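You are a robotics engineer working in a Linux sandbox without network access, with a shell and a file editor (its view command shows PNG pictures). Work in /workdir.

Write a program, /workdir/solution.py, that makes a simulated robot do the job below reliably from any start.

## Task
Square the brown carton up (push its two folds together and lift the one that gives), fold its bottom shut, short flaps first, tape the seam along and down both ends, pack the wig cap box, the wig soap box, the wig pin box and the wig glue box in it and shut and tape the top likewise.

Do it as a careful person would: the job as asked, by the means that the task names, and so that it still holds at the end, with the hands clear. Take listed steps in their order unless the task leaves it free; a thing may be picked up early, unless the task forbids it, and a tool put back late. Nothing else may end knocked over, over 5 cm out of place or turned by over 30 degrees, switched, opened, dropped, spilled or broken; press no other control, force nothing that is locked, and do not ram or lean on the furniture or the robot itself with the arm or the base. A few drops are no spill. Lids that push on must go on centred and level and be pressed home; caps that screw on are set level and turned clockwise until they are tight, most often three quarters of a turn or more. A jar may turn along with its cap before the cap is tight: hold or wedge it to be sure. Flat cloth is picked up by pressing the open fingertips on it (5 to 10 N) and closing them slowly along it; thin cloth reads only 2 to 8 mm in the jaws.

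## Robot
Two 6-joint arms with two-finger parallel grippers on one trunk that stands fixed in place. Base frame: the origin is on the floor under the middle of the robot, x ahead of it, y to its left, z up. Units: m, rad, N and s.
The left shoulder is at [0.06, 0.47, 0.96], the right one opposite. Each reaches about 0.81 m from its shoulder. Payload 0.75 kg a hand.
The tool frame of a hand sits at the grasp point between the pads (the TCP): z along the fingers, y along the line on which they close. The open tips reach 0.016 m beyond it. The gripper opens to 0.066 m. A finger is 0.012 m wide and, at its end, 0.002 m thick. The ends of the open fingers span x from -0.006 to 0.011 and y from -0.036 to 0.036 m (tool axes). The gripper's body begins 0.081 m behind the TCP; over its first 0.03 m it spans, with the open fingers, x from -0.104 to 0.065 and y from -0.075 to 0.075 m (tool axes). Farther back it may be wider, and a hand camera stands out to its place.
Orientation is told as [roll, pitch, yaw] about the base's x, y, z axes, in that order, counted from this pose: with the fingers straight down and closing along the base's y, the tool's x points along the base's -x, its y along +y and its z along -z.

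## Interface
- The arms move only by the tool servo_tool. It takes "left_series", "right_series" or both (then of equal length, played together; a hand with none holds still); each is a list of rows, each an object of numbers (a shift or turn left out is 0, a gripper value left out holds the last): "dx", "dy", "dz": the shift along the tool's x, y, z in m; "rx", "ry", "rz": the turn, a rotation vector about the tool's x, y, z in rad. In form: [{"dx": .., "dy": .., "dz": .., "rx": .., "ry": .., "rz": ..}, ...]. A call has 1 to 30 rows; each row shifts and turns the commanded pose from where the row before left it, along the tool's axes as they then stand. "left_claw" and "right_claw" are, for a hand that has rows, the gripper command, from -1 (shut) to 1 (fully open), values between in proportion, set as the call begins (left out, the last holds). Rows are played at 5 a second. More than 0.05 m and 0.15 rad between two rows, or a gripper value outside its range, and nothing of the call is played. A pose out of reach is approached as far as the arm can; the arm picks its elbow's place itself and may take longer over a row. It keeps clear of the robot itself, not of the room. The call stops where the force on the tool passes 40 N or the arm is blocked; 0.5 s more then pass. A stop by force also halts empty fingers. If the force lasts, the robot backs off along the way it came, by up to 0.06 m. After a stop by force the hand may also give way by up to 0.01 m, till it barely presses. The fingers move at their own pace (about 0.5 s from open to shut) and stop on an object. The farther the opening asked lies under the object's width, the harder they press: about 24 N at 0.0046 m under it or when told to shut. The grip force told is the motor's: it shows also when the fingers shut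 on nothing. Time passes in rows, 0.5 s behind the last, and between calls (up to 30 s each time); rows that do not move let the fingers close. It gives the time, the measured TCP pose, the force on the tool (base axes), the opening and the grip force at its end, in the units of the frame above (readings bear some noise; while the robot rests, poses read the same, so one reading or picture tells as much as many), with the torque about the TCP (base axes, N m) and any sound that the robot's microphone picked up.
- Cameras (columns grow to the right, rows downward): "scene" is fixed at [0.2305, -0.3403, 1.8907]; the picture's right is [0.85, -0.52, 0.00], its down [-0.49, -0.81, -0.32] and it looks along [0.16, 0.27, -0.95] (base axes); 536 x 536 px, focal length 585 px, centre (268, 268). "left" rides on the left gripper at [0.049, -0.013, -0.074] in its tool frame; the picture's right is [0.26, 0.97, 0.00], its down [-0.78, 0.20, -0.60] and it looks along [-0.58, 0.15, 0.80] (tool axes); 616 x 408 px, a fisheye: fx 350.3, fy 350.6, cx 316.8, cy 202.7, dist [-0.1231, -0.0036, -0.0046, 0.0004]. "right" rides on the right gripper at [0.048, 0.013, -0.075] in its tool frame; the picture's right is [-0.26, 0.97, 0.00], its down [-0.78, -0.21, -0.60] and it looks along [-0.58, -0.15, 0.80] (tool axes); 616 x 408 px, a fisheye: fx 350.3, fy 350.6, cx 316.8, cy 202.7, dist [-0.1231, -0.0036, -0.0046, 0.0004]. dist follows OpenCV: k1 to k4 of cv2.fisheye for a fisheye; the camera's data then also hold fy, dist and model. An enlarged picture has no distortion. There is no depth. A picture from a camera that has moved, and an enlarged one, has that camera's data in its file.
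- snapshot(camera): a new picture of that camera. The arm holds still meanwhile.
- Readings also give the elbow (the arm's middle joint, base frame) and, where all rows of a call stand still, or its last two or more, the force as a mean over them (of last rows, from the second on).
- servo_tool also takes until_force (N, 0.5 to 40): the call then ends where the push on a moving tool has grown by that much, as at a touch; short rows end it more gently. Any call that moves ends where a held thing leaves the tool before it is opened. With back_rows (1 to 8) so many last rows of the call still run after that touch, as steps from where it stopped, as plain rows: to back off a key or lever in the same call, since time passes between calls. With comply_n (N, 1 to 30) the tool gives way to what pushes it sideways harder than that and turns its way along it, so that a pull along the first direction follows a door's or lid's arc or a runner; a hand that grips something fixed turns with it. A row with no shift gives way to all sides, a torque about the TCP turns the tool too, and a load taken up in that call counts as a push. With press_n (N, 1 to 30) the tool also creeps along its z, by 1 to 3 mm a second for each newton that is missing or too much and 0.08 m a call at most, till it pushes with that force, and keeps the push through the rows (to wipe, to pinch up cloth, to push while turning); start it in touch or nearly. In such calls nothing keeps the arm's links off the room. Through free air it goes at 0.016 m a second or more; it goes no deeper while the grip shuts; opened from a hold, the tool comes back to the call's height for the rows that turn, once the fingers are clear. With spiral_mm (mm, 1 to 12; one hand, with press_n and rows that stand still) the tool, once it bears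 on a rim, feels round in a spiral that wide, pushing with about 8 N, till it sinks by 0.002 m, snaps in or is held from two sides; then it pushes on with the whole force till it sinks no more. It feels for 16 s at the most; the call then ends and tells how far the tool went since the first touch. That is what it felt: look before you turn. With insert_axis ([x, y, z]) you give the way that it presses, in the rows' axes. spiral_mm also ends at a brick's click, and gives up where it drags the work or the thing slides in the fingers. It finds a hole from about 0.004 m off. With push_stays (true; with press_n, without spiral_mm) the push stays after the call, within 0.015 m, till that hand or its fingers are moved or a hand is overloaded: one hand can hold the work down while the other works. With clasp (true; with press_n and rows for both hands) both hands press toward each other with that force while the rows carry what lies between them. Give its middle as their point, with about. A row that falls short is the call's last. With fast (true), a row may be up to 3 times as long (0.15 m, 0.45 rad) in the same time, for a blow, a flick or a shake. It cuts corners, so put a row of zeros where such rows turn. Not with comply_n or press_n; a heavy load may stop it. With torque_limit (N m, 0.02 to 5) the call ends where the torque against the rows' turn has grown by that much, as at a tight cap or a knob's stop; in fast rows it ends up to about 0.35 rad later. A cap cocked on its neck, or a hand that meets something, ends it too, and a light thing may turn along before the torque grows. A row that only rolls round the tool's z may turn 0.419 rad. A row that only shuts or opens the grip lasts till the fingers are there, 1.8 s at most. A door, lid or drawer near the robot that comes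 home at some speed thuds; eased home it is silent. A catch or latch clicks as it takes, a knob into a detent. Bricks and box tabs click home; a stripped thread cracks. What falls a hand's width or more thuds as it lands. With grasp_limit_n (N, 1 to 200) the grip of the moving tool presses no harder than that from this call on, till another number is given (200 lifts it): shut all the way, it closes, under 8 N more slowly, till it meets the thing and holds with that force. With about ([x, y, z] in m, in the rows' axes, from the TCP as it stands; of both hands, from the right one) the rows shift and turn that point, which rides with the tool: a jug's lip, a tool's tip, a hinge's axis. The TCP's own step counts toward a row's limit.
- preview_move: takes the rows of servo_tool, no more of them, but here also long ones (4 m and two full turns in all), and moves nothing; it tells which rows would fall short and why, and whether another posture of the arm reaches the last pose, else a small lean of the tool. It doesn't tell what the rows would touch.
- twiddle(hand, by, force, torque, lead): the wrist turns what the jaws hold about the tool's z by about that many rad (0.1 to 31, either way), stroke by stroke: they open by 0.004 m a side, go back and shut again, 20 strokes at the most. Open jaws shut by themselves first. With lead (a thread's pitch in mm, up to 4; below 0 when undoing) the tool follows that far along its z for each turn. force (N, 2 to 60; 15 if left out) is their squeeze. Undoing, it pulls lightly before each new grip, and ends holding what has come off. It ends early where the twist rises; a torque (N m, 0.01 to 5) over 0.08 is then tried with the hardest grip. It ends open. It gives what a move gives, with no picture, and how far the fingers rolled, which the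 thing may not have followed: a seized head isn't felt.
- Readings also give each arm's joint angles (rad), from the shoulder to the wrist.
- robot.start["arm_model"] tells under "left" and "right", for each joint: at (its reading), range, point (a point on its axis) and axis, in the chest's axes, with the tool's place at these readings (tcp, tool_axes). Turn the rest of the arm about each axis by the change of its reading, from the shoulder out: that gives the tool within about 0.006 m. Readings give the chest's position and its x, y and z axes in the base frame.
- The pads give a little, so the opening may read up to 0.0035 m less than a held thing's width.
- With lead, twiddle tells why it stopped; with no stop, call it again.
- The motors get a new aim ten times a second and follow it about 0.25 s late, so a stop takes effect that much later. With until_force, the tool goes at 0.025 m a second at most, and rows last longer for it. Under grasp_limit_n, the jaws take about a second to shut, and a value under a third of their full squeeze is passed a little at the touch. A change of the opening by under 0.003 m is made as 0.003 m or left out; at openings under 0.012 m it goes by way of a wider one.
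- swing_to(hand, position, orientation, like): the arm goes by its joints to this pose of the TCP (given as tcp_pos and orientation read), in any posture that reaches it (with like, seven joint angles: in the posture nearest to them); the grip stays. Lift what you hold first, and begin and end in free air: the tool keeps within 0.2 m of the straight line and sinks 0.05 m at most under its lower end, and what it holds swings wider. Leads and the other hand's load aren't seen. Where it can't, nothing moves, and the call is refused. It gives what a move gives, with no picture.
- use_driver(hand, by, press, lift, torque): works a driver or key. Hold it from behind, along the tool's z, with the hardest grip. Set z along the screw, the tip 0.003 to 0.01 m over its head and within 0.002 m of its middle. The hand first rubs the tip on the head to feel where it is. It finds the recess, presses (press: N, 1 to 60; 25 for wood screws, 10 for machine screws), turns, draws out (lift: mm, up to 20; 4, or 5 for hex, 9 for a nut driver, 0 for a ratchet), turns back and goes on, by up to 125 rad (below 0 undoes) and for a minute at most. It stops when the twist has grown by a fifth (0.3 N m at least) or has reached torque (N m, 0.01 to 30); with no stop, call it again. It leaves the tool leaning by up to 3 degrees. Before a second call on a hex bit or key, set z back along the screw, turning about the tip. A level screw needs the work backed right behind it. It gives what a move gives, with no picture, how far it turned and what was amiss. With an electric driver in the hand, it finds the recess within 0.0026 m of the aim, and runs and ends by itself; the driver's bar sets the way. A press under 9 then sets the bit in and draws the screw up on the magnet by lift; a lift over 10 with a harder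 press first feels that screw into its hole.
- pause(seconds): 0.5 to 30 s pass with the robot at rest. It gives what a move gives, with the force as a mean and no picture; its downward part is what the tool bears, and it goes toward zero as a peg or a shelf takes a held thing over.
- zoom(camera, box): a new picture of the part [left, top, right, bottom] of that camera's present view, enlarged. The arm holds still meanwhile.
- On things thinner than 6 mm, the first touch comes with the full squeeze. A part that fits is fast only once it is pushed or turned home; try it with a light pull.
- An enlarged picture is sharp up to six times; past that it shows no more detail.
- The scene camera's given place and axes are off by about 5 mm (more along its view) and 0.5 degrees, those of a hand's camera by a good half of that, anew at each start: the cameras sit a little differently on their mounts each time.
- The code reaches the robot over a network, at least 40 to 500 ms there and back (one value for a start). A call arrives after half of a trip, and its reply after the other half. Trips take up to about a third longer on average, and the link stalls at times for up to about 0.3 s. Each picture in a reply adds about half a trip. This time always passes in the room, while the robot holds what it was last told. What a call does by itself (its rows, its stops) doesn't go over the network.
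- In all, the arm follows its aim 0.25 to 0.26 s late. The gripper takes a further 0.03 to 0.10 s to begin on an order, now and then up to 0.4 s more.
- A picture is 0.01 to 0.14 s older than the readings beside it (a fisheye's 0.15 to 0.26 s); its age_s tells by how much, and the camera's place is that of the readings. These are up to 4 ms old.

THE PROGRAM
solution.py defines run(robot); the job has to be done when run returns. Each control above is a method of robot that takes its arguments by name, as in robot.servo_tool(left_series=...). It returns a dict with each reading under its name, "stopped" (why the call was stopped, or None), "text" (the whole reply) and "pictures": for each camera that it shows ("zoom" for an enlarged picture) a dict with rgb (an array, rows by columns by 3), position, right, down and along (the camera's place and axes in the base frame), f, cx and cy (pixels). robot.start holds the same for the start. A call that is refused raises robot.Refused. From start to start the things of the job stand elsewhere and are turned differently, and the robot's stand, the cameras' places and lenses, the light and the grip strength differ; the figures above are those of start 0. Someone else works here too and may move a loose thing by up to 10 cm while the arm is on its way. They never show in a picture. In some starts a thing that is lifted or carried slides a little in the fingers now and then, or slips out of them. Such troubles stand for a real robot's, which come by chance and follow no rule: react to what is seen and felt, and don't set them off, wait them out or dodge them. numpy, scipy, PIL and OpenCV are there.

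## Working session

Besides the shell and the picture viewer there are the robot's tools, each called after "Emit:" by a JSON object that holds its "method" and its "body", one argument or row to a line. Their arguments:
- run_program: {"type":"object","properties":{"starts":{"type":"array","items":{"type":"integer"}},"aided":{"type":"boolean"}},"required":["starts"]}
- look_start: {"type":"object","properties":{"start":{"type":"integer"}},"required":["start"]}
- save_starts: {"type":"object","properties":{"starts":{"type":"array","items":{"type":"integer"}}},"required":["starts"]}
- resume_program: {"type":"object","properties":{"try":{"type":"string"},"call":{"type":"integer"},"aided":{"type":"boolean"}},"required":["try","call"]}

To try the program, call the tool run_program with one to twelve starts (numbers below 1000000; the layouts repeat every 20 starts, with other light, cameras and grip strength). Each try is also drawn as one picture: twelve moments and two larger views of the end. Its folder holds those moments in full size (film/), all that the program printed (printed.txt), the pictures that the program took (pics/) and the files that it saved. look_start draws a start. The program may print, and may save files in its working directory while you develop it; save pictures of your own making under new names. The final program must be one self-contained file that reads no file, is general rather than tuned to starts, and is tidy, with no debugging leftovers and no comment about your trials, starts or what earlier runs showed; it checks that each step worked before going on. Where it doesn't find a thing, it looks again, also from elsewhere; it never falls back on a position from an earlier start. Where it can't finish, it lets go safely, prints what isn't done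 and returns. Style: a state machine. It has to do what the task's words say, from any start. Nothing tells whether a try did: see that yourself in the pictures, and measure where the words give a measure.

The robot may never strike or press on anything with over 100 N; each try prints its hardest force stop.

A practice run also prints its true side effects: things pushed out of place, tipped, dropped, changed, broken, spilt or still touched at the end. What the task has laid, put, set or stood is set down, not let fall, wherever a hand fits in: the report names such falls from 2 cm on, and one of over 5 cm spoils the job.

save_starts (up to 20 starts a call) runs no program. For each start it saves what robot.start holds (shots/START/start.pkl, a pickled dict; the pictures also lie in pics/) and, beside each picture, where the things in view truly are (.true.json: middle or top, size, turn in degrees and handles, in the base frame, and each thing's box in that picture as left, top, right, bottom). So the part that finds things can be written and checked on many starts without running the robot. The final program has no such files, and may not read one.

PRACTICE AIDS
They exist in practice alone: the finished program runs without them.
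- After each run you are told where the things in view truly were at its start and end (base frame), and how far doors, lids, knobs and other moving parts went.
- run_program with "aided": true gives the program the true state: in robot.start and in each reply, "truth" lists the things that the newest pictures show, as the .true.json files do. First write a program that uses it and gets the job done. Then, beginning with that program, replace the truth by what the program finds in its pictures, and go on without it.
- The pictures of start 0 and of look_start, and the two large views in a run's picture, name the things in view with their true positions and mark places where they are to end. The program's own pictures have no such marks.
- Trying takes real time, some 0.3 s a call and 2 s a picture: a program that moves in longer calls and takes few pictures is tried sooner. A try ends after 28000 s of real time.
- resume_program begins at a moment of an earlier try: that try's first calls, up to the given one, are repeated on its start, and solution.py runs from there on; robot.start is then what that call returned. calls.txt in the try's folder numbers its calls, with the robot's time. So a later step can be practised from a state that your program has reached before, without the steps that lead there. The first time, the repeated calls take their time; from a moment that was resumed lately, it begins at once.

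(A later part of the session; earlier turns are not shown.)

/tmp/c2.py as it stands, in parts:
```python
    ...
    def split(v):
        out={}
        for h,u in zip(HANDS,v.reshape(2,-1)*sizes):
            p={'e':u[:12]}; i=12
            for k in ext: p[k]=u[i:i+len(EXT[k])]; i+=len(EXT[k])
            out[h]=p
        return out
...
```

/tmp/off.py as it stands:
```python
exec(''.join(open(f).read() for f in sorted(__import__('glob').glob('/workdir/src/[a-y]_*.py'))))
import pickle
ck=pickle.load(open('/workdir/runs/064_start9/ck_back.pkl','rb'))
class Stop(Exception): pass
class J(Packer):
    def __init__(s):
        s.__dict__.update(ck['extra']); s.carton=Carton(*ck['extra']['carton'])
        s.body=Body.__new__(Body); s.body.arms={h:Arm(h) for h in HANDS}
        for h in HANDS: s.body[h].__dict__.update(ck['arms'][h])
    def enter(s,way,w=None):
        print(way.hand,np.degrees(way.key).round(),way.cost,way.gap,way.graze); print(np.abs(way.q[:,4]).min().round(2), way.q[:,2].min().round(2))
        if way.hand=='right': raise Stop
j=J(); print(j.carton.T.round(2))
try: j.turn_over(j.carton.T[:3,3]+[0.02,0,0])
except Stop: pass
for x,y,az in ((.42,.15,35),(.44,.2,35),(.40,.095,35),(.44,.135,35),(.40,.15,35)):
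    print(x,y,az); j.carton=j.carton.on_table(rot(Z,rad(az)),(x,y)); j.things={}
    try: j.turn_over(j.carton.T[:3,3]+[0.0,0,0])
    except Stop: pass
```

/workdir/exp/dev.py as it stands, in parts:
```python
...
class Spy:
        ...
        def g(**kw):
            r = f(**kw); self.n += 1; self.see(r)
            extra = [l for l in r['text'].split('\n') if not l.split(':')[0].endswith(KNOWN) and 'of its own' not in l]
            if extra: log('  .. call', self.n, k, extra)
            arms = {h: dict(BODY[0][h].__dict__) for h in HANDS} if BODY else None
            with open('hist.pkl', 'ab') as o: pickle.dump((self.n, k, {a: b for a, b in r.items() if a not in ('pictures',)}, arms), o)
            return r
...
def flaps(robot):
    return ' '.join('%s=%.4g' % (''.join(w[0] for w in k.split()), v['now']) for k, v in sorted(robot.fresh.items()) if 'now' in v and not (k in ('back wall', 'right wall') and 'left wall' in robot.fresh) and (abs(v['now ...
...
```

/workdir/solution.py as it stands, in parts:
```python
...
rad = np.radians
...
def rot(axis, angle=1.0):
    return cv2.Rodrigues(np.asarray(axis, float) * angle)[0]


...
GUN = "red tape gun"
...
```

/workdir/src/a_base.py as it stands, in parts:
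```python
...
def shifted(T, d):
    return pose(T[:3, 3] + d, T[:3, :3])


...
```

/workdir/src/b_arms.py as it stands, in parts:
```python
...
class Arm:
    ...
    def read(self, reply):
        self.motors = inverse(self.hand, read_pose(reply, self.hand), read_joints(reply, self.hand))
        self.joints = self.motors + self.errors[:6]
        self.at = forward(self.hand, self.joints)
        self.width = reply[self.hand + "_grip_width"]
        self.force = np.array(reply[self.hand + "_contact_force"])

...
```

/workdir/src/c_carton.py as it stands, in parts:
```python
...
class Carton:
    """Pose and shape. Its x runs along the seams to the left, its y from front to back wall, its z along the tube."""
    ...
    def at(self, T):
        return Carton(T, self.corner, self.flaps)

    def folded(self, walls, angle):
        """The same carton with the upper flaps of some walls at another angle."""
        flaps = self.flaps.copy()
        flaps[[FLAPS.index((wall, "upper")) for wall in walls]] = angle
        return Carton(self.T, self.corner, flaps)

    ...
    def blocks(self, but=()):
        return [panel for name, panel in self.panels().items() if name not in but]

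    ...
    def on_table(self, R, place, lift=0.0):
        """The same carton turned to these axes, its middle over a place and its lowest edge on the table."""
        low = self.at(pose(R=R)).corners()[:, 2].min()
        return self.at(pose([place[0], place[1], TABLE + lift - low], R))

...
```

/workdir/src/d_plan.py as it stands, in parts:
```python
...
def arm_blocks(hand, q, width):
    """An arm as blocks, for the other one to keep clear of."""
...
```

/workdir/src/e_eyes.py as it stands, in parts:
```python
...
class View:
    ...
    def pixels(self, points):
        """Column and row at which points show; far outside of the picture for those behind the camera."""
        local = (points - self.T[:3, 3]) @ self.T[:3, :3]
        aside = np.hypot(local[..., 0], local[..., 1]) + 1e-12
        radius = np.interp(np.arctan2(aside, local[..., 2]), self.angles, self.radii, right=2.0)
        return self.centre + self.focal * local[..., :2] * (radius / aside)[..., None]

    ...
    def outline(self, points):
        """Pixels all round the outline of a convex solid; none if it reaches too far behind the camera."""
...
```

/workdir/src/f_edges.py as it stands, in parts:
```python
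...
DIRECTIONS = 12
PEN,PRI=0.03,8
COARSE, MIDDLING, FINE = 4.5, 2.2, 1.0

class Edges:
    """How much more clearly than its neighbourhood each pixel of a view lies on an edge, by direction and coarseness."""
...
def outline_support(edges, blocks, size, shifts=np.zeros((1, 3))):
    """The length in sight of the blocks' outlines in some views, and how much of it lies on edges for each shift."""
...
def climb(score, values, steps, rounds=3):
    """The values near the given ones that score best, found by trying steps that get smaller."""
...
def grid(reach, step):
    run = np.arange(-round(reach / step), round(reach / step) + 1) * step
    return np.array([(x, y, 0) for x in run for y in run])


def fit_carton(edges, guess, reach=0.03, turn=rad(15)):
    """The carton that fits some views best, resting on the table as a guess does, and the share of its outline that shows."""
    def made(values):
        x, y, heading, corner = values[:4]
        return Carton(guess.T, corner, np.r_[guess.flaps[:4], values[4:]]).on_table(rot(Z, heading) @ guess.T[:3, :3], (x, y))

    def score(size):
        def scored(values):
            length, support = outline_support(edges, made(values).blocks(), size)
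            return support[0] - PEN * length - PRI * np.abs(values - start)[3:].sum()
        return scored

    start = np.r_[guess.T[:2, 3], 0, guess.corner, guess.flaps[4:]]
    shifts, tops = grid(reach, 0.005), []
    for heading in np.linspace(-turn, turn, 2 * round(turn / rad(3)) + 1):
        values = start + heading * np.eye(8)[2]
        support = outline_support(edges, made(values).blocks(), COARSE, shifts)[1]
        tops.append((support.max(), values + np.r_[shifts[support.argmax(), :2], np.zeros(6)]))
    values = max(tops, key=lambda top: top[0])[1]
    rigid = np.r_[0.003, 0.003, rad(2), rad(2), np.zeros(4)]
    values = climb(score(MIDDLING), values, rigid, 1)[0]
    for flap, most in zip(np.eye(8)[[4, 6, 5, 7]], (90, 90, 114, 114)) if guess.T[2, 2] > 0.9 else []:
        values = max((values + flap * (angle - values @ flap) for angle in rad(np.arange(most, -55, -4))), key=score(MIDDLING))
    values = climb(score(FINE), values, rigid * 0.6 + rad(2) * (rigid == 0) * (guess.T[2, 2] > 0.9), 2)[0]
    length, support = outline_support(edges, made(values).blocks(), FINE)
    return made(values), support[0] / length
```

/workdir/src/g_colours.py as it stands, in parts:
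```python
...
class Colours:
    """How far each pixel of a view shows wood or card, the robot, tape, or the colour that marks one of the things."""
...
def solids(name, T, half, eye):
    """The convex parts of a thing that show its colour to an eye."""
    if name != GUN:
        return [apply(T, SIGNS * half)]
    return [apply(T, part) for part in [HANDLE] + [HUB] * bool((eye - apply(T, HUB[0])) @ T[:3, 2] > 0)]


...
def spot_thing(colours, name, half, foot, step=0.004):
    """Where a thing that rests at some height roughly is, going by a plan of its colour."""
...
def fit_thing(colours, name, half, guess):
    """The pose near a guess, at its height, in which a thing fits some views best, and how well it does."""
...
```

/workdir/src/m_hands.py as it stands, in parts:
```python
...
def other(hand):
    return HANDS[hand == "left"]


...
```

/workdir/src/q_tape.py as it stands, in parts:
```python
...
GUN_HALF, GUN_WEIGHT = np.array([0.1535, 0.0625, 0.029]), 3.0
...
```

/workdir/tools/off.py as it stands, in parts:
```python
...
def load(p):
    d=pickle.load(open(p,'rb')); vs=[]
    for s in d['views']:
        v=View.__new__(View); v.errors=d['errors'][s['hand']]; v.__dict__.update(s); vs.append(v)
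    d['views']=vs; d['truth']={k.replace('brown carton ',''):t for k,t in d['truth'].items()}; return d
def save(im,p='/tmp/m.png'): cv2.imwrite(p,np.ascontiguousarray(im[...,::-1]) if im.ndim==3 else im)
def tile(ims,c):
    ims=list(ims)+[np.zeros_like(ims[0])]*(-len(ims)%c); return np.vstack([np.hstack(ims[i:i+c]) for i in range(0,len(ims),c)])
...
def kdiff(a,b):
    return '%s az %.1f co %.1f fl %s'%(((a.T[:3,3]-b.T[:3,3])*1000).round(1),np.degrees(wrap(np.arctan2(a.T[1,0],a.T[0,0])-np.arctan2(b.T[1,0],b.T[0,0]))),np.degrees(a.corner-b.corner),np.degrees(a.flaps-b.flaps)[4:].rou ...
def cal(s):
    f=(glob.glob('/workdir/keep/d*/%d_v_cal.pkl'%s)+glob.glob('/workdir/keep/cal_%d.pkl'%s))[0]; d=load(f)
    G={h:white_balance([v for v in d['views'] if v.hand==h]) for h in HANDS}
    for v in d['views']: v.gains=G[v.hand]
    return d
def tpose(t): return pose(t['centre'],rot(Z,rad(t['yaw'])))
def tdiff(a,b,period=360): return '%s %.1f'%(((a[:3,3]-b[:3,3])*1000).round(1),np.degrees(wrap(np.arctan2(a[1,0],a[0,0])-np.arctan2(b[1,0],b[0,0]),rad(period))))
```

View /tmp/m.png

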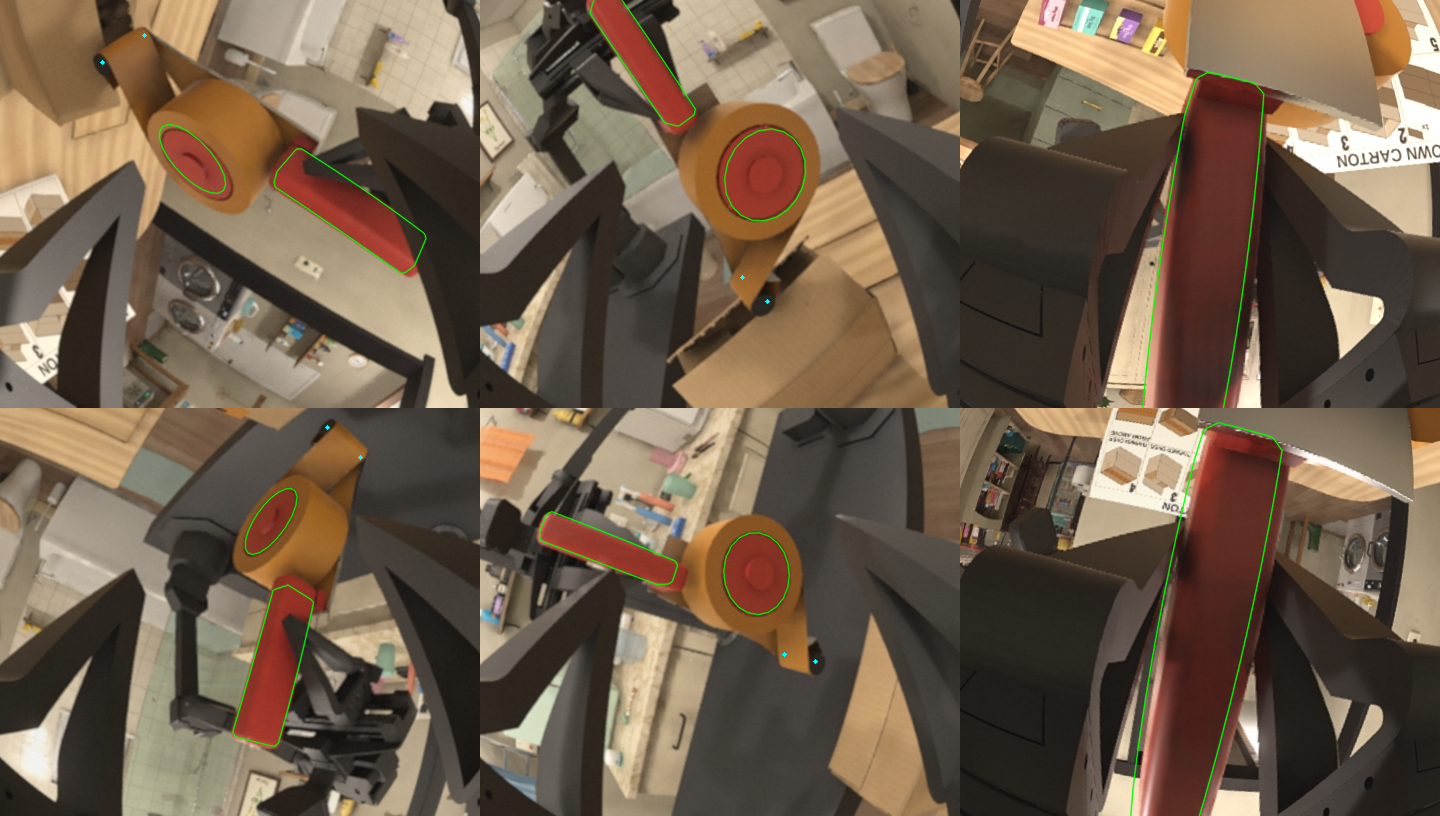

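```bash
cd /workdir
cat tools/dry.py tools/seq.py tools/dryall.sh; python3 - <<'E'
import pickle,numpy as np
L=pickle.load(open('/workdir/tools/layouts.pkl','rb'))
print(type(L), L[0].keys() if isinstance(L[0],dict) else L[0])
E
```

```text
# offline dry run of the motion plan: dry.py LAYOUT... ; V=1 for all notes
import sys,glob,pickle,time,os
exec(''.join(open(f).read() for f in sorted(glob.glob('/workdir/src/[a-em-r]_*.py'))))
np.set_printoptions(precision=3,suppress=True,linewidth=200)
LAY=pickle.load(open('/workdir/tools/layouts.pkl','rb')); V=int(os.environ.get('V',0))
MOUNT={h:pose([0.049,-0.013*SIDE[h],-0.074],Rotation.from_matrix(np.column_stack([[0.26*SIDE[h],0.97,0],[-0.78,0.205*SIDE[h],-0.6],[-0.58,0.15*SIDE[h],0.8]])).as_matrix()) for h in HANDS}
class Rob:
    class Refused(Exception): pass
    t=0
    def pause(s,seconds): s.t+=seconds+.3
class DryBody(Body):
    def swing(self,hand,T,like=None):
        a=self[hand]; q=inverse(hand,T,a.joints if like is None else like)
        self.robot.t+=1+np.abs(q-a.joints).max()/0.9
        self.J.seen(hand,np.linspace(a.joints,q,12),'swing')
        a.at,a.joints=T,q; a.restart(T)
    def move(self,speed=0.12,claws=None,push=None,rows=1,**paths):
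        self.tr={h:[] for h in HANDS}
        Body.move(self,speed,claws,push,rows,**paths)
    def play(self,commands,claws,**o):
        n=len(next(iter(commands.values()))); self.robot.t+=0.2*n+0.8*(1+(n-1)//30)
        for h in commands:
            a=self[h]; a.at,a.joints=a.goal,a.q
            if h in claws: a.width=claws[h]
            if TR[h]: self.J.seen(h,np.array(TR[h]),'move'); TR[h].clear()
    def settle(self,*a,**k): self.robot.t+=1.2
    def touch(self,hand,way,most,first=0,**k):
        self.robot.t+=4; return shifted(self[hand].goal,way*0.012)
TR={h:[] for h in HANDS}
_cf=Arm.command_for
def cf(self,T):
    r=_cf(self,T); TR[self.hand].append(self.q); return r
Arm.command_for=cf
def leaflet(a,b):
    a,b=np.r_[a,TABLE],np.r_[b,TABLE]; u=unit(a-b); n=np.cross(u,Z); up=n*0.5+Z*0.866
    return pose((a+b)/2+0.1485*up,np.column_stack([u,up,np.cross(u,up)])),np.array([.21,.1485,.004])
class Dry(Packer):
    def __init__(s,n):
        L=LAY[n]; r=Rob(); r.start=L['start']; s.robot=r; s.body=DryBody(r); s.body.J=s; s.L=L
        s.things={k:(pose(c,rot(Z,rad(y))),np.array(z)/2) for k,(c,y,z) in L['things'].items()}
        s.things['leaflet']=leaflet(*L['leaf']); s.loads={h:np.zeros((0,4)) for h in HANDS}
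        s.carton=Carton(pose(L['c']+[0,-.075,.0035],LYING),rad(1.5)); s.lines=[]; s.low={}
        s.mounts={h:MOUNT[h] for h in HANDS}
        for h in HANDS: s.body.swing(h,s.body[h].at)
        for h in HANDS: TR[h].clear()
    def seen(s,h,Q,how):
        T=np.array([forward(h,q) for q in Q]); sh=s.shape(h)
        for name,b in list(s.things.items())+[('trunk',TRUNK[0])]:
            if name in TRAYS: continue
            g=gaps(h,Q,T,sh,parts(name,*b)).min(); s.low[h[0]+':'+name]=min(s.low.get(h[0]+':'+name,1),g)
        g=gaps(h,Q[-1:],T[-1:],sh,s.arm(other(h))).min(); s.low['arms']=min(s.low.get('arms',1),g)
        s.low[h[0]+':elbow']=min(s.low.get(h[0]+':elbow',1),(Q[:,2].min()-STRETCHED)/10)
    def note(s,*w):
        if V: print('     ',*w)
        if w[0]=='travel': s.lines.append(('t'+w[1][0],w[2]))
        elif w[0] in HANDS: s.lines.append((w[0][0].upper(),float(w[2].split()[1])))
    def check(s,*a): pass
    gcheck=bcheck=measure_gun=save=check
    def step(s,name,*a):
        s.lines=[]; s.low={}; t0=time.process_time(); r0=s.robot.t; err=''
        try: getattr(s,name)(*a)
        except Trouble as e: err='FAIL '+str(e)
        bad=['%s %.0f'%x for x in s.lines if x[1]>(12 if x[0][0]!='t' else 9)]+['%s %.0f'%(k,v*1000) for k,v in s.low.items() if v<0.012]
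        if V or bad or err: print('  %-13s %3.0fs cpu %.1f'%(name+(a[0][3:7] if name=='pack' else ''),s.robot.t-r0,time.process_time()-t0),'; '.join(bad),err)
        if err: raise Trouble(err)
exec(open('/workdir/tools/seq.py').read())
if __name__=='__main__':
    for n in map(int,sys.argv[1:] or range(20)):
        j=Dry(n); print('layout',n,j.L['c'][:2]); t0=time.process_time()
        try: sequence(j)
        except Trouble: pass
        print('  total %.0f s, cpu %.0f'%(j.robot.t,time.process_time()-t0))
def sequence(j):
    c=j.L['c']; edge=j.things['order tray'][0][1,3]+0.075
    tape=j.free_place([0.39,0.105],SEAM)
    pk=j.free_place([0.39,0.0],0)
    if V: print(tape,pk)
    d=np.array([np.clip(c[0],0.39,0.43)-c[0], max(0,edge+0.03-(c[1]-0.26)),0])
    if np.abs(d).max()>0.012: j.step('drag_flat',d)
    j.step("park","left"); j.step("park","right"); j.step("square")
    j.step('turn_up',tape)
    def shut():
        j.step('fold_short'); j.step('fold_long')
        G=j.things['red tape gun'][0]
        j.step('fetch_gun',G); j.step('lay_tape'); j.carton=j.carton.folded(('front','back'),np.pi/2); j.step('return_gun')
    shut()
    j.step('turn_over',tape+[0.01,0])
    j.step('shift_carton',pk,rad(0))
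    j.step('spread_flaps'); j.park('left')
    for name in BOXES: j.step('pack',name)
    j.step('shift_carton',tape,SEAM)
    shut()
cd /workdir; (python3 tools/dry.py 0 1 2 3 4 5 6 7 8 9 > /tmp/d1.txt 2>&1 & python3 tools/dry.py 10 11 12 13 14 15 16 17 18 19 > /tmp/d2.txt 2>&1; wait); cat /tmp/d1.txt /tmp/d2.txt | grep -v total | sed 's/ cpu [0-9.]*//; s/  */ /g' | cut -c1-150
<class 'dict'> dict_keys(['c', 'things', 'leaf', 'start'])
```

```bash
cd /workdir; python3 - <<'E'
import pickle,numpy as np
np.set_printoptions(precision=0,suppress=True,linewidth=200)
L=pickle.load(open('/workdir/tools/layouts.pkl','rb'))
for n in range(20):
    l=L[n]; t=l['things']; c=l['c']
    f=lambda k:'%d,%d,%d'%(*np.round((np.array(t[k][0])[:2]-c[:2])*1000),t[k][1])
    print(n,'c %d,%d'%tuple(c[:2]*1000),'gun',f('red tape gun'),'gtray',f('gun tray'),'otray',f('order tray'),'|',' '.join(f(k) for k in ('wig cap box','wig soap box','wig pin box','wig glue box')),'| leaf',(np.array(l['leaf'])*1000).ravel())
print(t['gun tray'][2],t['order tray'][2],t['gun tray'][0])
E
```

```text
0 c 500,164 gun 1,246,3 gtray 5,246,-87 otray 12,-413,-77 | -109,-441,-79 -25,-421,-78 55,-403,-76 125,-387,-75 | leaf [ 696.  290.  770. -124.]
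1 c 350,165 gun 6,235,-4 gtray 10,235,-94 otray 3,-426,-88 | -117,-430,-90 -31,-427,-89 51,-424,-87 123,-421,-86 | leaf [ 532.  306.  600. -108.]
2 c 500,65 gun 5,243,-1 gtray 9,243,-91 otray 3,-408,-76 | -114,-437,-78 -30,-416,-76 49,-396,-75 119,-378,-73 | leaf [ 740.  188.  696. -230.]
3 c 500,265 gun 6,235,-4 gtray 10,235,-94 otray 6,-352,-90 | -114,-353,-92 -28,-352,-90 54,-352,-89 126,-351,-87 | leaf [782. 452. 718.  36.]
4 c 450,215 gun 5,263,-8 gtray 9,263,-98 otray 12,-389,-78 | -106,-413,-81 -21,-395,-79 59,-379,-78 130,-365,-76 | leaf [726. 364. 650. -48.]
5 c 450,164 gun 6,235,-4 gtray 10,235,-94 otray 12,-416,-93 | -108,-411,-95 -22,-414,-93 60,-418,-92 132,-421,-90 | leaf [712. 330. 698. -90.]
6 c 350,265 gun 12,242,-2 gtray 16,242,-92 otray -11,-376,-88 | -131,-379,-91 -45,-377,-89 37,-374,-87 109,-372,-86 | leaf [604. 454. 584.  36.]
7 c 450,165 gun 6,235,-4 gtray 10,235,-94 otray -5,-409,-96 | -125,-396,-99 -39,-406,-97 42,-415,-95 114,-423,-94 | leaf [ 686.  294.  764. -126.]
8 c 450,215 gun 8,262,-8 gtray 12,262,-98 otray 3,-408,-78 | -114,-433,-80 -30,-415,-78 50,-397,-77 121,-382,-75 | leaf [658. 356. 712. -58.]
9 c 400,165 gun 1,253,-4 gtray 5,253,-94 otray -2,-377,-95 | -122,-367,-97 -36,-374,-95 46,-381,-94 117,-387,-92 | leaf [ 636.  308.  658. -112.]
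10 c 350,165 gun 6,270,-4 gtray 10,270,-94 otray 12,-354,-94 | -108,-345,-96 -22,-351,-95 60,-357,-93 132,-362,-92 | leaf [580. 330. 580. -90.]
11 c 500,215 gun 6,235,-4 gtray 10,235,-94 otray 5,-412,-98 | -117,-394,-101 -32,-407,-99 49,-419,-98 120,-430,-96 | leaf [710. 342. 764. -72.]
12 c 400,165 gun 16,230,0 gtray 20,230,-90 otray 21,-384,-107 | -94,-350,-109 -12,-374,-107 67,-398,-106 136,-418,-104 | leaf [ 640.  290.  622. -124.]
13 c 350,165 gun 6,235,-4 gtray 10,235,-94 otray 20,-403,-104 | -100,-372,-107 -17,-393,-105 63,-414,-103 132,-432,-102 | leaf [580. 358. 548. -60.]
14 c 500,115 gun 6,270,-4 gtray 10,270,-94 otray -2,-358,-87 | -122,-364,-89 -36,-359,-87 46,-355,-86 118,-351,-84 | leaf [ 764.  296.  714. -122.]
15 c 500,115 gun 6,235,-4 gtray 10,235,-94 otray 0,-427,-93 | -120,-422,-95 -34,-426,-93 48,-429,-92 120,-432,-90 | leaf [ 790.  244.  708. -168.]
16 c 400,215 gun 6,270,-4 gtray 10,270,-94 otray 12,-391,-79 | -105,-414,-81 -21,-397,-79 59,-381,-78 130,-367,-76 | leaf [616. 350. 658. -76.]
17 c 350,165 gun 5,234,-1 gtray 9,234,-91 otray -1,-419,-100 | -119,-398,-102 -34,-413,-101 46,-427,-99 117,-439,-97 | leaf [632. 350. 572. -68.]
18 c 500,115 gun 9,275,2 gtray 13,275,-88 otray 22,-344,-84 | -97,-356,-87 -11,-347,-85 70,-339,-83 142,-332,-82 | leaf [ 736.  248.  712. -172.]
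19 c 350,164 gun 9,279,-11 gtray 13,279,-101 otray 24,-420,-88 | -96,-424,-90 -10,-421,-89 72,-418,-87 144,-416,-86 | leaf [ 588.  292.  628. -124.]
[0.15, 0.34, 0.01] [0.15, 0.32, 0.01] [0.363, 0.444, 0.745]
```

```bash
cd /workdir; ls keep/views keep/d090 | tr '\n' ' '; cat > /tmp/a.py <<'E'
exec(open('/workdir/tools/off.py').read())
ims=[]; c9=cal(9); G={v.hand:v.gains for v in c9['views']}
for f in sorted(glob.glob('/workdir/keep/views/*back*'))[:2]:
    d=load(f); k=Carton(*d['carton']); print(f)
    for v in d['views']:
        v.gains=G[v.hand]; c=Colours(v)
        u,w=v.pixels(k.T[:3,3]).astype(int); sl=np.s_[max(w-140,0):max(w-140,0)+260,u-150:u+150]
        ims.append(np.vstack([v.rgb[sl],(np.dstack([c.orange]*3)*255).astype(np.uint8)[sl]]))
save(tile(ims,4))
E
python3 /tmp/a.py
```

```text
keep/d090: 0_v_057_flat.pkl 0_v_072_dragged.pkl 0_v_105_square.pkl 0_v_123_legs.pkl 0_v_cal.pkl 14_v_057_flat.pkl 14_v_072_dragged.pkl 14_v_104_square.pkl 14_v_122_legs.pkl 14_v_cal.pkl 2_v_057_flat.pkl 2_v_072_dragged.pkl 2_v_103_square.pkl 2_v_121_legs.pkl 2_v_138_short0.pkl 2_v_154_long0.pkl 2_v_158_gun.pkl 2_v_162_gunover.pkl 2_v_186_held.pkl 2_v_233_held.pkl 2_v_253_tape0.pkl 2_v_261_back0.pkl 2_v_cal.pkl 5_v_057_flat.pkl 5_v_072_dragged.pkl 5_v_cal.pkl  keep/views: 084_start9_v_057_flat.pkl 084_start9_v_cal.pkl 085_start9_v_089_square.pkl 085_start9_v_107_legs.pkl 085_start9_v_124_short.pkl 085_start9_v_140_long.pkl v_200_back.pkl v_226_upright.pkl v_243_shifted.pkl v_259_spread.pkl v_321_packed.pkl v_339_home.pkl v_356_short2.pkl v_372_long2.pkl v_435_end.pkl /workdir/keep/views/v_200_back.pkl
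```

View /tmp/m.png

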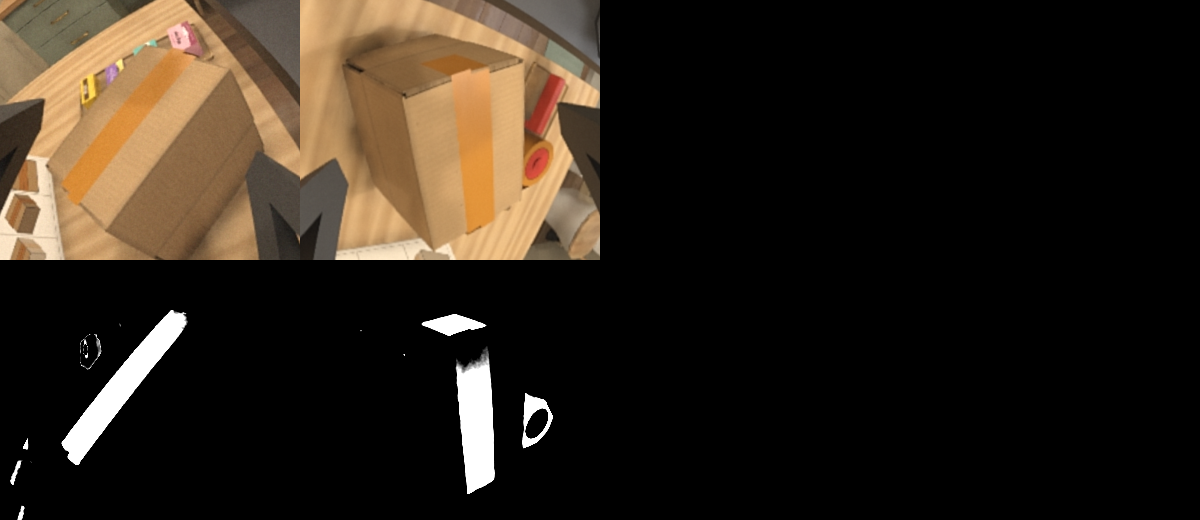

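```bash
cd /workdir; python3 - <<'E'
p='src/f_edges.py'; s=open(p).read()
s=s.replace("PEN,PRI=0.03,8\n","")
i=s.index("def fit_carton(")
s=s[:i]+'''def fit_carton(edges, guess, reach, turn):
    """The carton that fits some views best and rests on the table as a guess does, with its score."""
    def made(values):
        x, y, heading, corner = values[:4]
        return Carton(guess.T, corner, np.r_[guess.flaps[:4], values[4:]]).on_table(rot(Z, heading) @ guess.T[:3, :3], (x, y))

    def score(size):
        def scored(values):
            length, support = outline_support(edges, made(values).blocks(), size)
            return support[0] - 0.03 * length - 8 * np.abs(values - start)[3:].sum()
        return scored

    start = np.r_[guess.T[:2, 3], 0, guess.corner, guess.flaps[4:]]
    shifts, tops = grid(reach, 0.005), []
    for heading in np.linspace(-turn, turn, 2 * round(turn / rad(3)) + 1):
        values = start + heading * np.eye(8)[2]
        support = outline_support(edges, made(values).blocks(), COARSE, shifts)[1]
        tops.append((support.max(), values + np.r_[shifts[support.argmax(), :2], np.zeros(6)]))
    steps = np.r_[0.003, 0.003, rad(2), rad(2) * (guess.corner > rad(5) and guess.flaps[0] < 1), np.zeros(4)]
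    values = climb(score(MIDDLING), max(tops, key=lambda top: top[0])[1], steps, 1)[0]
    if guess.stands() and not guess.shut():
        for flap, most in ((4, 90), (6, 90), (5, 114), (7, 114))[:2 if guess.flaps[4] > rad(30) else 4]:
            angles = np.outer(rad(np.arange(most, -55, -4)) - values[flap], np.eye(8)[flap])
            values, steps[flap] = max(values + angles, key=score(MIDDLING)), rad(3)
    values, best = climb(score(FINE), values, 0.6 * steps, 2)
    return made(values), best


def clearness(edges, carton):
    """How clearly a carton's outline shows in some views."""
    length, support = outline_support(edges, carton.blocks(), FINE)
    return support[0] / (length + 100)
'''
open(p,'w').write(s)
p='src/c_carton.py'; s=open(p).read()
s=s.replace('''    def folded(self''','''    def heading(self):
        return np.arctan2(self.T[1, 0], self.T[0, 0])

    def stands(self):
        return self.T[2, 2] > 0.9

    def shut(self):
        """Whether the long flaps at the upper end lie flat."""
        return self.flaps[[4, 6]].min() > rad(84)

    def folded(self''')
open(p,'w').write(s)
E
cat > tools/v.py <<'E'
exec(open('/workdir/tools/off.py').read())
ims=[]
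fs=sorted(glob.glob('/workdir/keep/views/*_[0-9][0-9][0-9]_*'),key=lambda f:f.split('v_')[-1])+sorted(glob.glob('/workdir/keep/d090/*_v_[01]*'))
for f in fs[int(sys.argv[1])::2]:
    d=load(f)
    if 'belief' not in d: continue
    for v in d['views']: v.gains=np.ones(3,np.float32)
    E=[Edges(v,arm_blocks(other(v.hand),*d['joints'][other(v.hand)])) for v in d['views']]; t1=time.process_time()
    tr=Carton(*d['carton']); g=Carton(*d['belief'])
    if 'back' in f or 'end' in f: g=g.folded(('front','back'),np.pi/2)
    k,s=fit_carton(E,g,0.03,rad(15)); t2=time.process_time()
    w,sw=fit_carton(E,g.at(shifted(g.T,[0.05,-0.06,0])),0.11,rad(30)); t3=time.process_time()
    b,sb=fit_carton(E,g.at(shifted(g.T,[0.05,-0.06,0])),0.03,rad(15))
    print(f.split('/')[-1][-22:-4],'%.1f %.1f'%(t2-t1,t3-t2),'q %.2f %.0f'%(clearness(E,k),s),kdiff(k,tr),'| wide %.2f %.0f'%(clearness(E,w),sw),kdiff(w,k).split(' co')[0],'| bad %.2f %.0f'%(clearness(E,b),sb))
E
(python3 tools/v.py 0 > /tmp/v0.txt & python3 tools/v.py 1 > /tmp/v1.txt; wait); cat /tmp/v0.txt /tmp/v1.txt | tr -s ' '; grep -h -E "pinched|span|table" runs/090*/log.txt | cut -c1-120
```

```text
_start9_v_057_flat 0.3 2.2 q 0.08 160 [ 0.2 -0.9 -0.1] az 0.0 co 0.0 fl [0. 0. 0. 0.] | wide 0.08 160 [0. 0. 0.] az 0.0 | bad 0.02 -16
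_start9_v_107_legs 1.9 7.0 q 0.11 408 [1.3 0.6 0.2] az -0.1 co 0.1 fl [-5. -2. 0. 2.] | wide 0.11 408 [0. 0. 0.] az 0.0 | bad 0.03 -2
_start9_v_140_long 1.2 5.1 q 0.10 289 [ 0.6 -0.8 0.4] az 0.2 co 0.7 fl [-2. 0. -0. 0.] | wide 0.10 289 [0. 0. 0.] az 0.0 | bad 0.02 -24
v_226_upright 2.0 6.1 q 0.11 350 [1.5 1.7 0.1] az -0.3 co 0.0 fl [-2. -1. -1. 1.] | wide 0.11 350 [0. 0. 0.] az 0.0 | bad 0.04 32
v_259_spread 1.8 6.4 q 0.12 470 [ 0.5 -0.6 0.2] az 0.2 co 0.0 fl [ -1. -1. 0. -21.] | wide 0.12 470 [ 0. -0. 0.] az 0.0 | bad 0.03 -8
v_339_home 1.9 6.2 q 0.11 417 [ 0. 0.3 -0. ] az -0.7 co 0.0 fl [-0. -3. 3. 2.] | wide 0.11 417 [0. 0. 0.] az 0.0 | bad 0.05 83
v_372_long2 1.0 4.1 q 0.10 231 [-0.3 -0.3 0.2] az -0.7 co -1.1 fl [ 1. -3. 2. 0.] | wide 0.10 231 [0. 0. 0.] az 0.0 | bad 0.02 -33
0_v_057_flat 0.4 2.3 q 0.08 159 [ 2.3 2. -0.1] az 0.0 co 0.0 fl [0. 0. 0. 0.] | wide 0.08 159 [0. 0. 0.] az 0.0 | bad 0.02 -29
0_v_105_square 0.5 4.4 q 0.02 -49 [ 13.9 -72.8 72.4] az 0.9 co 88.0 fl [ 0. -0. -0. 0.] | wide 0.02 -40 [-7.1 -6.6 -0. ] az 4.4 | bad 0.02 -27
14_v_057_flat 0.4 2.2 q 0.07 134 [ 2. -0.9 -0.1] az 0.0 co 0.0 fl [0. 0. 0. 0.] | wide 0.07 134 [0. 0. 0.] az 0.0 | bad 0.02 -13
14_v_104_square 0.5 4.1 q 0.02 -33 [ 12.7 -77. 72.3] az 0.6 co 88.0 fl [ 0. -0. -0. 0.] | wide 0.03 5 [ -1.1 -59.3 -0. ] az -1.0 | bad 0.02 -18
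2_v_057_flat 0.4 2.2 q 0.07 137 [-5. 1.4 -0.1] az 0.0 co 0.0 fl [0. 0. 0. 0.] | wide 0.07 137 [0. 0. 0.] az 0.0 | bad 0.03 -10
2_v_103_square 0.5 4.0 q 0.07 171 [-10.1 0.5 -0.3] az -0.4 co -0.3 fl [0. 0. 0. 0.] | wide 0.07 171 [0. 0. 0.] az 0.0 | bad 0.02 -17
2_v_138_short0 2.3 6.4 q 0.12 410 [-9.7 5. 0.3] az 0.8 co 0.9 fl [-4. -0. 0. 1.] | wide 0.12 410 [0. 0. 0.] az 0.0 | bad 0.05 65
5_v_072_dragged 0.4 2.2 q 0.07 119 [-1.2 4.2 -0.1] az 0.4 co 0.0 fl [0. 0. 0. 0.] | wide 0.07 119 [0. 0. 0.] az 0.0 | bad 0.01 -59
tart9_v_089_square 0.5 4.7 q 0.09 228 [ 0.8 0.6 -0.3] az -0.7 co 0.0 fl [0. 0. 0. 0.] | wide 0.09 228 [0. 0. 0.] az 0.0 | bad 0.01 -53
start9_v_124_short 1.8 6.2 q 0.11 354 [0.5 0.8 0.4] az 0.0 co 0.5 fl [-2. -1. 0. -0.] | wide 0.11 354 [0. 0. 0.] az 0.0 | bad 0.05 68
v_200_back 0.5 4.5 q 0.12 284 [ 1.2 -0. 0.2] az 0.6 co -0.6 fl [-1. 0. -0. 0.] | wide 0.12 284 [0. 0. 0.] az 0.0 | bad 0.03 -8
v_243_shifted 1.9 6.6 q 0.10 275 [ 1.2 -0.7 -0. ] az -0.5 co 0.0 fl [ -1. -0. -1. -57.] | wide 0.10 275 [0. 0. 0.] az 0.0 | bad 0.02 -64
v_321_packed 1.9 6.7 q 0.11 404 [-0. -0. 0.1] az 0.0 co 0.0 fl [-1. -2. 0. 1.] | wide 0.11 404 [0. 0. 0.] az 0.0 | bad 0.02 -49
v_356_short2 2.3 6.2 q 0.12 403 [1. 0. 0.1] az 0.3 co 0.0 fl [-0. 1. 1. 1.] | wide 0.12 403 [0. 0. 0.] az 0.0 | bad 0.05 44
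v_435_end 0.4 3.8 q 0.10 202 [-0. 0. 0.1] az -0.6 co 0.0 fl [-0. 0. -0. 0.] | wide 0.10 202 [0. 0. 0.] az 0.0 | bad 0.03 5
0_v_072_dragged 0.4 2.2 q 0.07 131 [ 2.8 1.8 -0. ] az -0.6 co 0.0 fl [0. 0. 0. 0.] | wide 0.07 131 [0. 0. 0.] az 0.0 | bad 0.04 28
0_v_123_legs 2.0 4.9 q 0.02 -45 [-21.4 -38.9 120.5] az -53.1 co 177.4 fl [49. -0. 0. 1.] | wide 0.04 42 [ 76.1 -42.7 -0. ] az -30.0 | bad 0.02 -41
14_v_072_dragged 0.4 2.3 q 0.08 152 [-4.1 4.4 -0.1] az 0.3 co 0.0 fl [0. 0. 0. 0.] | wide 0.08 152 [0. 0. 0.] az 0.0 | bad 0.04 41
14_v_122_legs 1.9 5.4 q 0.02 -19 [-13.5 17. 120.2] az -41.7 co 176.0 fl [-9. -0. -2. -6.] | wide 0.05 75 [ 64.1 -21. 0. ] az -47.0 | bad 0.02 -34
2_v_072_dragged 0.4 2.3 q 0.07 119 [-11.7 -2.5 -0.1] az 0.8 co 0.0 fl [0. 0. 0. 0.] | wide 0.07 119 [0. 0. 0.] az 0.0 | bad 0.02 -38
2_v_121_legs 2.3 7.3 q 0.07 204 [0.4 5.3 0.3] az 0.7 co -7.6 fl [ -2. 15. -3. -14.] | wide 0.07 204 [0. 0. 0.] az 0.0 | bad 0.04 28
2_v_154_long0 1.0 5.8 q 0.12 348 [-8. 3.3 0.2] az 0.5 co -0.6 fl [2. 3. 1. 4.] | wide 0.12 348 [0. 0. 0.] az 0.0 | bad 0.05 59
5_v_057_flat 0.4 2.1 q 0.07 135 [ 1.1 1.2 -0.1] az -1.2 co 0.0 fl [0. 0. 0. 0.] | wide 0.07 135 [0. 0. 0.] az 0.0 | bad 0.03 -3
    table {'left': array([ 0. ,  0. , -1.2]), 'right': array([0. , 0. , 1.3])}
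    span 366.2 359.8 {'left': array([ 0. , -0.7, -1.2]), 'right': array([ 0. , -2.1,  1.3])}
    pinched 0.0
    table {'left': array([0. , 0. , 0.9]), 'right': array([0., 0., 1.])}
    span 360.4 356.9 {'left': array([ 0.2, -3.7,  0.9]), 'right': array([-0. ,  0.5,  1. ])}
    pinched 0.0
    table {'left': array([ 0. ,  0. , -0.1]), 'right': array([ 0. ,  0. , -2.4])}
    span 368.9 363.5 {'left': array([ 0.2,  1.8, -0.1]), 'right': array([ 0.2,  1.2, -2.4])}
    pinched 0.0029
    table = self.body.touch(hand, -Z, 0.03, 0.008)
```

```bash
cd /workdir; cat > /tmp/a.py <<'E'
exec(open('/workdir/tools/off.py').read())
ims=[]
for f in ('158_gun','162_gunover'):
    d=load('/workdir/keep/d090/2_v_%s.pkl'%f); C=[Colours(v) for v in d['views']]; tr=tpose(d['truth'][GUN])
    g=spot_thing(C,GUN,GUN_HALF,TRAY_FLOOR); F,q=fit_thing(C,GUN,GUN_HALF,g); print(f,tdiff(g,tr),tdiff(F,tr),q)
    F2,q=fit_thing(C,GUN,GUN_HALF,tr); print(tdiff(F2,tr),q)
    v=d['views'][0]; im=v.rgb.copy()
    for part in solids(GUN,F,GUN_HALF,v.T[:3,3]):
        r=v.outline(part)
        if len(r): cv2.polylines(im,[(r*8).astype(np.int32)],True,(0,255,0),1,cv2.LINE_AA,3)
    ims.append(im[:,90:530])
save(tile(ims,2))
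E
python3 /tmp/a.py
```

```text
158_gun [-10.   8.   0.] 4.0 [-11.   6.   0.] 0.5 0.6449298680313253
[-11.   6.   0.] 0.5 0.6449298680313258
162_gunover [-14.   8.   0.] 4.0 [-12.5   6.5   0. ] 0.5 0.8253823028915411
[-13.5   6.    0. ] 0.0 0.8174546532334921
```

View /tmp/m.png

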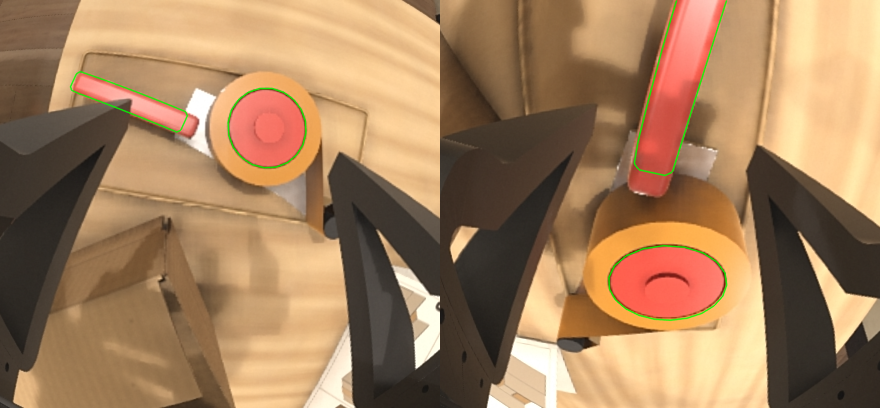

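```bash
cd /workdir; for r in 089_start9 090_start2; do echo $r; grep -h "| gun" runs/$r/log.txt | sed -E 's/ R m .*\| gun/ |/; s/ axis.*//; s/^\[[0-9]+ t[0-9]+\] //; s/pinch //; s/pivot //; s/play //; s/roller/r/; s/lean //' | grep -E '^\[' | head -26 | cut -c1-120; done
```

```text
089_start9
[-0.146, -0.043, 0.0, 0.0, 0.0, 0.0] L m 0,0,2 F -2,1,3 w22.0 | -45,-18,17 129 -1.2 r -139,-1,-40 -1
[-0.13, -0.043, 10.0, 0.052, 3.5, 0.0] L m 0,0,1 F -17,16,-3 w22.0 | -45,-17,18 129 1.7 r -126,-2,-41 10
[-0.124, -0.043, 10.0, 0.052, 3.5, 0.0] L m 0,-1,1 F -17,16,-3 w22.3 | -45,-17,18 129 2.7 r -125,-2,-42 11
[-0.118, -0.043, 10.0, 0.052, 3.5, 0.0] L m -2,-1,2 F -17,17,-3 w22.3 | -45,-17,18 129 3.9 r -125,-3,-41 13
[-0.112, -0.004, 10.0, 0.052, 3.5, 0.0] L m 0,-1,4 F -4,0,-12 w22.6 | -45,-17,18 129 5.5 r -124,-2,0 14
[-0.108, 0.022, 6.0, 0.0, 0.0, 0.0] L m -1,-1,1 F -13,17,0 w21.7 | -47,-17,18 129 0.3 r -108,-3,22 6
[-0.108, 0.012, 8.0, 0.0, 0.0, 6.0] L m -1,-1,-1 F -10,12,8 w21.7 | -46,-18,17 129 -0.2 r -106,-2,10 7
[-0.045, 0.012, 8.0, 0.0, 0.0, 7.0] L m -3,-1,0 F -9,12,8 w21.7 | -46,-18,17 129 -0.3 r -46,-2,11 8
[0.06, 0.012, 8.0, 0.0, 0.0, 7.0] L m -2,0,-1 F -3,13,8 w21.7 | -45,-18,17 129 -0.2 r 60,-1,11 8
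[0.106, 0.012, 8.0, 0.0, 0.0, 6.0] L m -3,-1,-1 F -2,13,5 w21.7 | -45,-18,18 129 -0.1 r 105,-2,11 8
[0.138, 0.02, 54.0, 0.0, 0.0, 0.0] L m -1,-2,1 F -12,-12,-5 w21.7 | -46,-19,17 129 0.1 r 139,-3,17 53
[0.138, -0.006, 54.0, 0.0, 0.0, 0.0] L m 1,-1,2 F 3,1,1 w21.7 | -47,-19,17 129 -0.7 r 141,-2,-9 53
[0.126, -0.006, 52.0, -0.105, -3.5, 0.0] L m -2,-2,1 F 15,14,-8 w22.9 | -47,-19,17 129 -5.4 r 125,-3,-9 51
[0.12, -0.006, 52.0, -0.105, -3.5, 0.0] L m 1,-2,2 F 17,13,-6 w23.2 | -47,-19,18 129 -6.6 r 126,-4,-11 50
[0.114, -0.04, 52.0, -0.105, -3.5, 0.0] L m 3,-1,2 F 8,1,2 w23.2 | -47,-19,17 129 -7.0 r 125,0,-47 49
[0.114, -0.04, 44.0, -0.105, -3.5, 0.0] L m 3,-1,1 F 15,14,-10 w23.5 | -47,-19,17 130 -7.1 r 126,-1,-47 41
[0.114, 0.08, 5.0, 0.0, 0.0, 0.0] L m 2,0,0 F 1,-5,-14 w22.3 | -48,-17,18 129 -3.6 r 129,-4,78 1
090_start2
[-0.146, -0.043, 0.0, 0.0, 0.0, 0.0] L m 0,2,0 F -18,21,3 w22.2 | -45,-23,-8 130 -2.6 r -137,-6,-41 -3
[-0.13, -0.043, 10.0, 0.052, 3.5, 0.0] L m 0,0,1 F -16,19,1 w21.8 | -47,-24,-9 130 0.8 r -126,-3,-44 9
[-0.124, -0.043, 10.0, 0.052, 3.5, 0.0] L m -1,0,1 F -17,19,1 w21.8 | -47,-24,-9 130 0.9 r -125,-3,-44 9
[-0.118, -0.043, 10.0, 0.052, 3.5, 0.0] L m -3,0,1 F -17,19,2 w21.8 | -48,-23,-10 129 2.4 r -126,1,-44 11
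[-0.112, -0.004, 10.0, 0.052, 3.5, 0.0] L m -4,-3,1 F -6,1,-14 w22.0 | -48,-23,-10 129 2.9 r -124,-1,-5 12
[-0.108, 0.022, 6.0, 0.0, 0.0, 0.0] L m -1,-1,-1 F -14,21,7 w21.7 | -47,-23,-9 129 0.9 r -114,0,19 7
[-0.108, 0.012, 8.0, 0.0, 0.0, 6.0] L m -8,-2,-12 F -16,17,7 w21.7 | -47,-23,-9 129 1.5 r -125,-5,-3 10
[-0.045, 0.012, 8.0, 0.0, 0.0, 7.0] L m -25,-3,-19 F -21,20,5 w25.7 | -51,-24,-6 132 11.3 r -127,-30,-5 24
[0.06, 0.012, 8.0, 0.0, 0.0, 7.0] L m -18,1,-17 F -11,18,3 w23.4 | -55,-23,-4 132 7.2 r 1,-24,-11 19
[0.106, 0.012, 8.0, 0.0, 0.0, 6.0] L m -20,1,-14 F -12,10,-3 w27.7 | -58,-24,-1 139 15.1 r 12,-56,3 29
[0.138, 0.02, 54.0, 0.0, 0.0, 0.0] L m -23,5,11 F -25,-16,-4 w28.3 | -62,-20,-3 140 16.4 r 65,-51,83 75
[0.138, -0.006, 54.0, 0.0, 0.0, 0.0] L m -20,6,14 F -7,4,10 w30.8 | -64,-20,-2 143 20.4 r 61,-60,78 80
[0.126, -0.006, 52.0, -0.105, -3.5, 0.0] L m -16,0,9 F 10,16,0 w27.6 | -63,-20,-2 144 15.0 r 57,-69,61 75
[0.12, -0.006, 52.0, -0.105, -3.5, 0.0] L m -13,2,8 F 11,16,0 w26.8 | -64,-20,-1 144 14.5 r 53,-69,57 75
[0.114, -0.006, 52.0, -0.105, -3.5, 0.0] L m -12,2,7 F 11,16,0 w26.3 | -65,-20,-1 145 14.1 r 50,-71,55 74
[0.108, -0.006, 52.0, -0.105, -3.5, 0.0] L m -12,0,7 F 11,16,0 w25.5 | -64,-20,-1 145 12.2 r 48,-74,47 72
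[0.102, -0.006, 52.0, -0.105, -3.5, 0.0] L m -11,1,6 F 11,15,-1 w24.8 | -65,-20,-1 146 11.1 r 46,-77,43 70
[0.096, -0.006, 52.0, -0.105, -3.5, 0.0] L m -11,1,7 F 11,15,0 w24.3 | -64,-21,-1 148 9.3 r 45,-80,38 68
[0.09, -0.006, 52.0, -0.105, -3.5, 0.0] L m -10,1,6 F 11,16,-1 w23.8 | -64,-20,0 148 8.8 r 42,-82,34 67
[0.084, -0.04, 52.0, -0.105, -3.5, 0.0] L m -14,0,7 F -1,0,6 w23.5 | -64,-21,0 150 7.8 r 34,-88,4 68
[0.084, -0.04, 44.0, -0.105, -3.5, 0.0] L m -12,-1,4 F 6,12,-4 w23.5 | -64,-21,-1 150 7.4 r 33,-90,-5 59
[0.084, -0.04, 38.0, -0.105, -3.5, 0.0] L m -12,-1,4 F 7,16,-1 w23.5 | -63,-22,0 150 7.1 r 31,-89,-10 53
[0.084, -0.04, 32.0, -0.105, -3.5, 0.0] L m -11,-1,1 F 6,14,-2 w23.4 | -63,-22,-1 151 7.4 r 29,-92,-14 47
[0.114, 0.08, 5.0, 0.0, 0.0, 0.0] L m 1,-1,2 F -1,-17,-19 w21.8 | -62,-23,0 149 -1.8 r 121,-80,77 3
```

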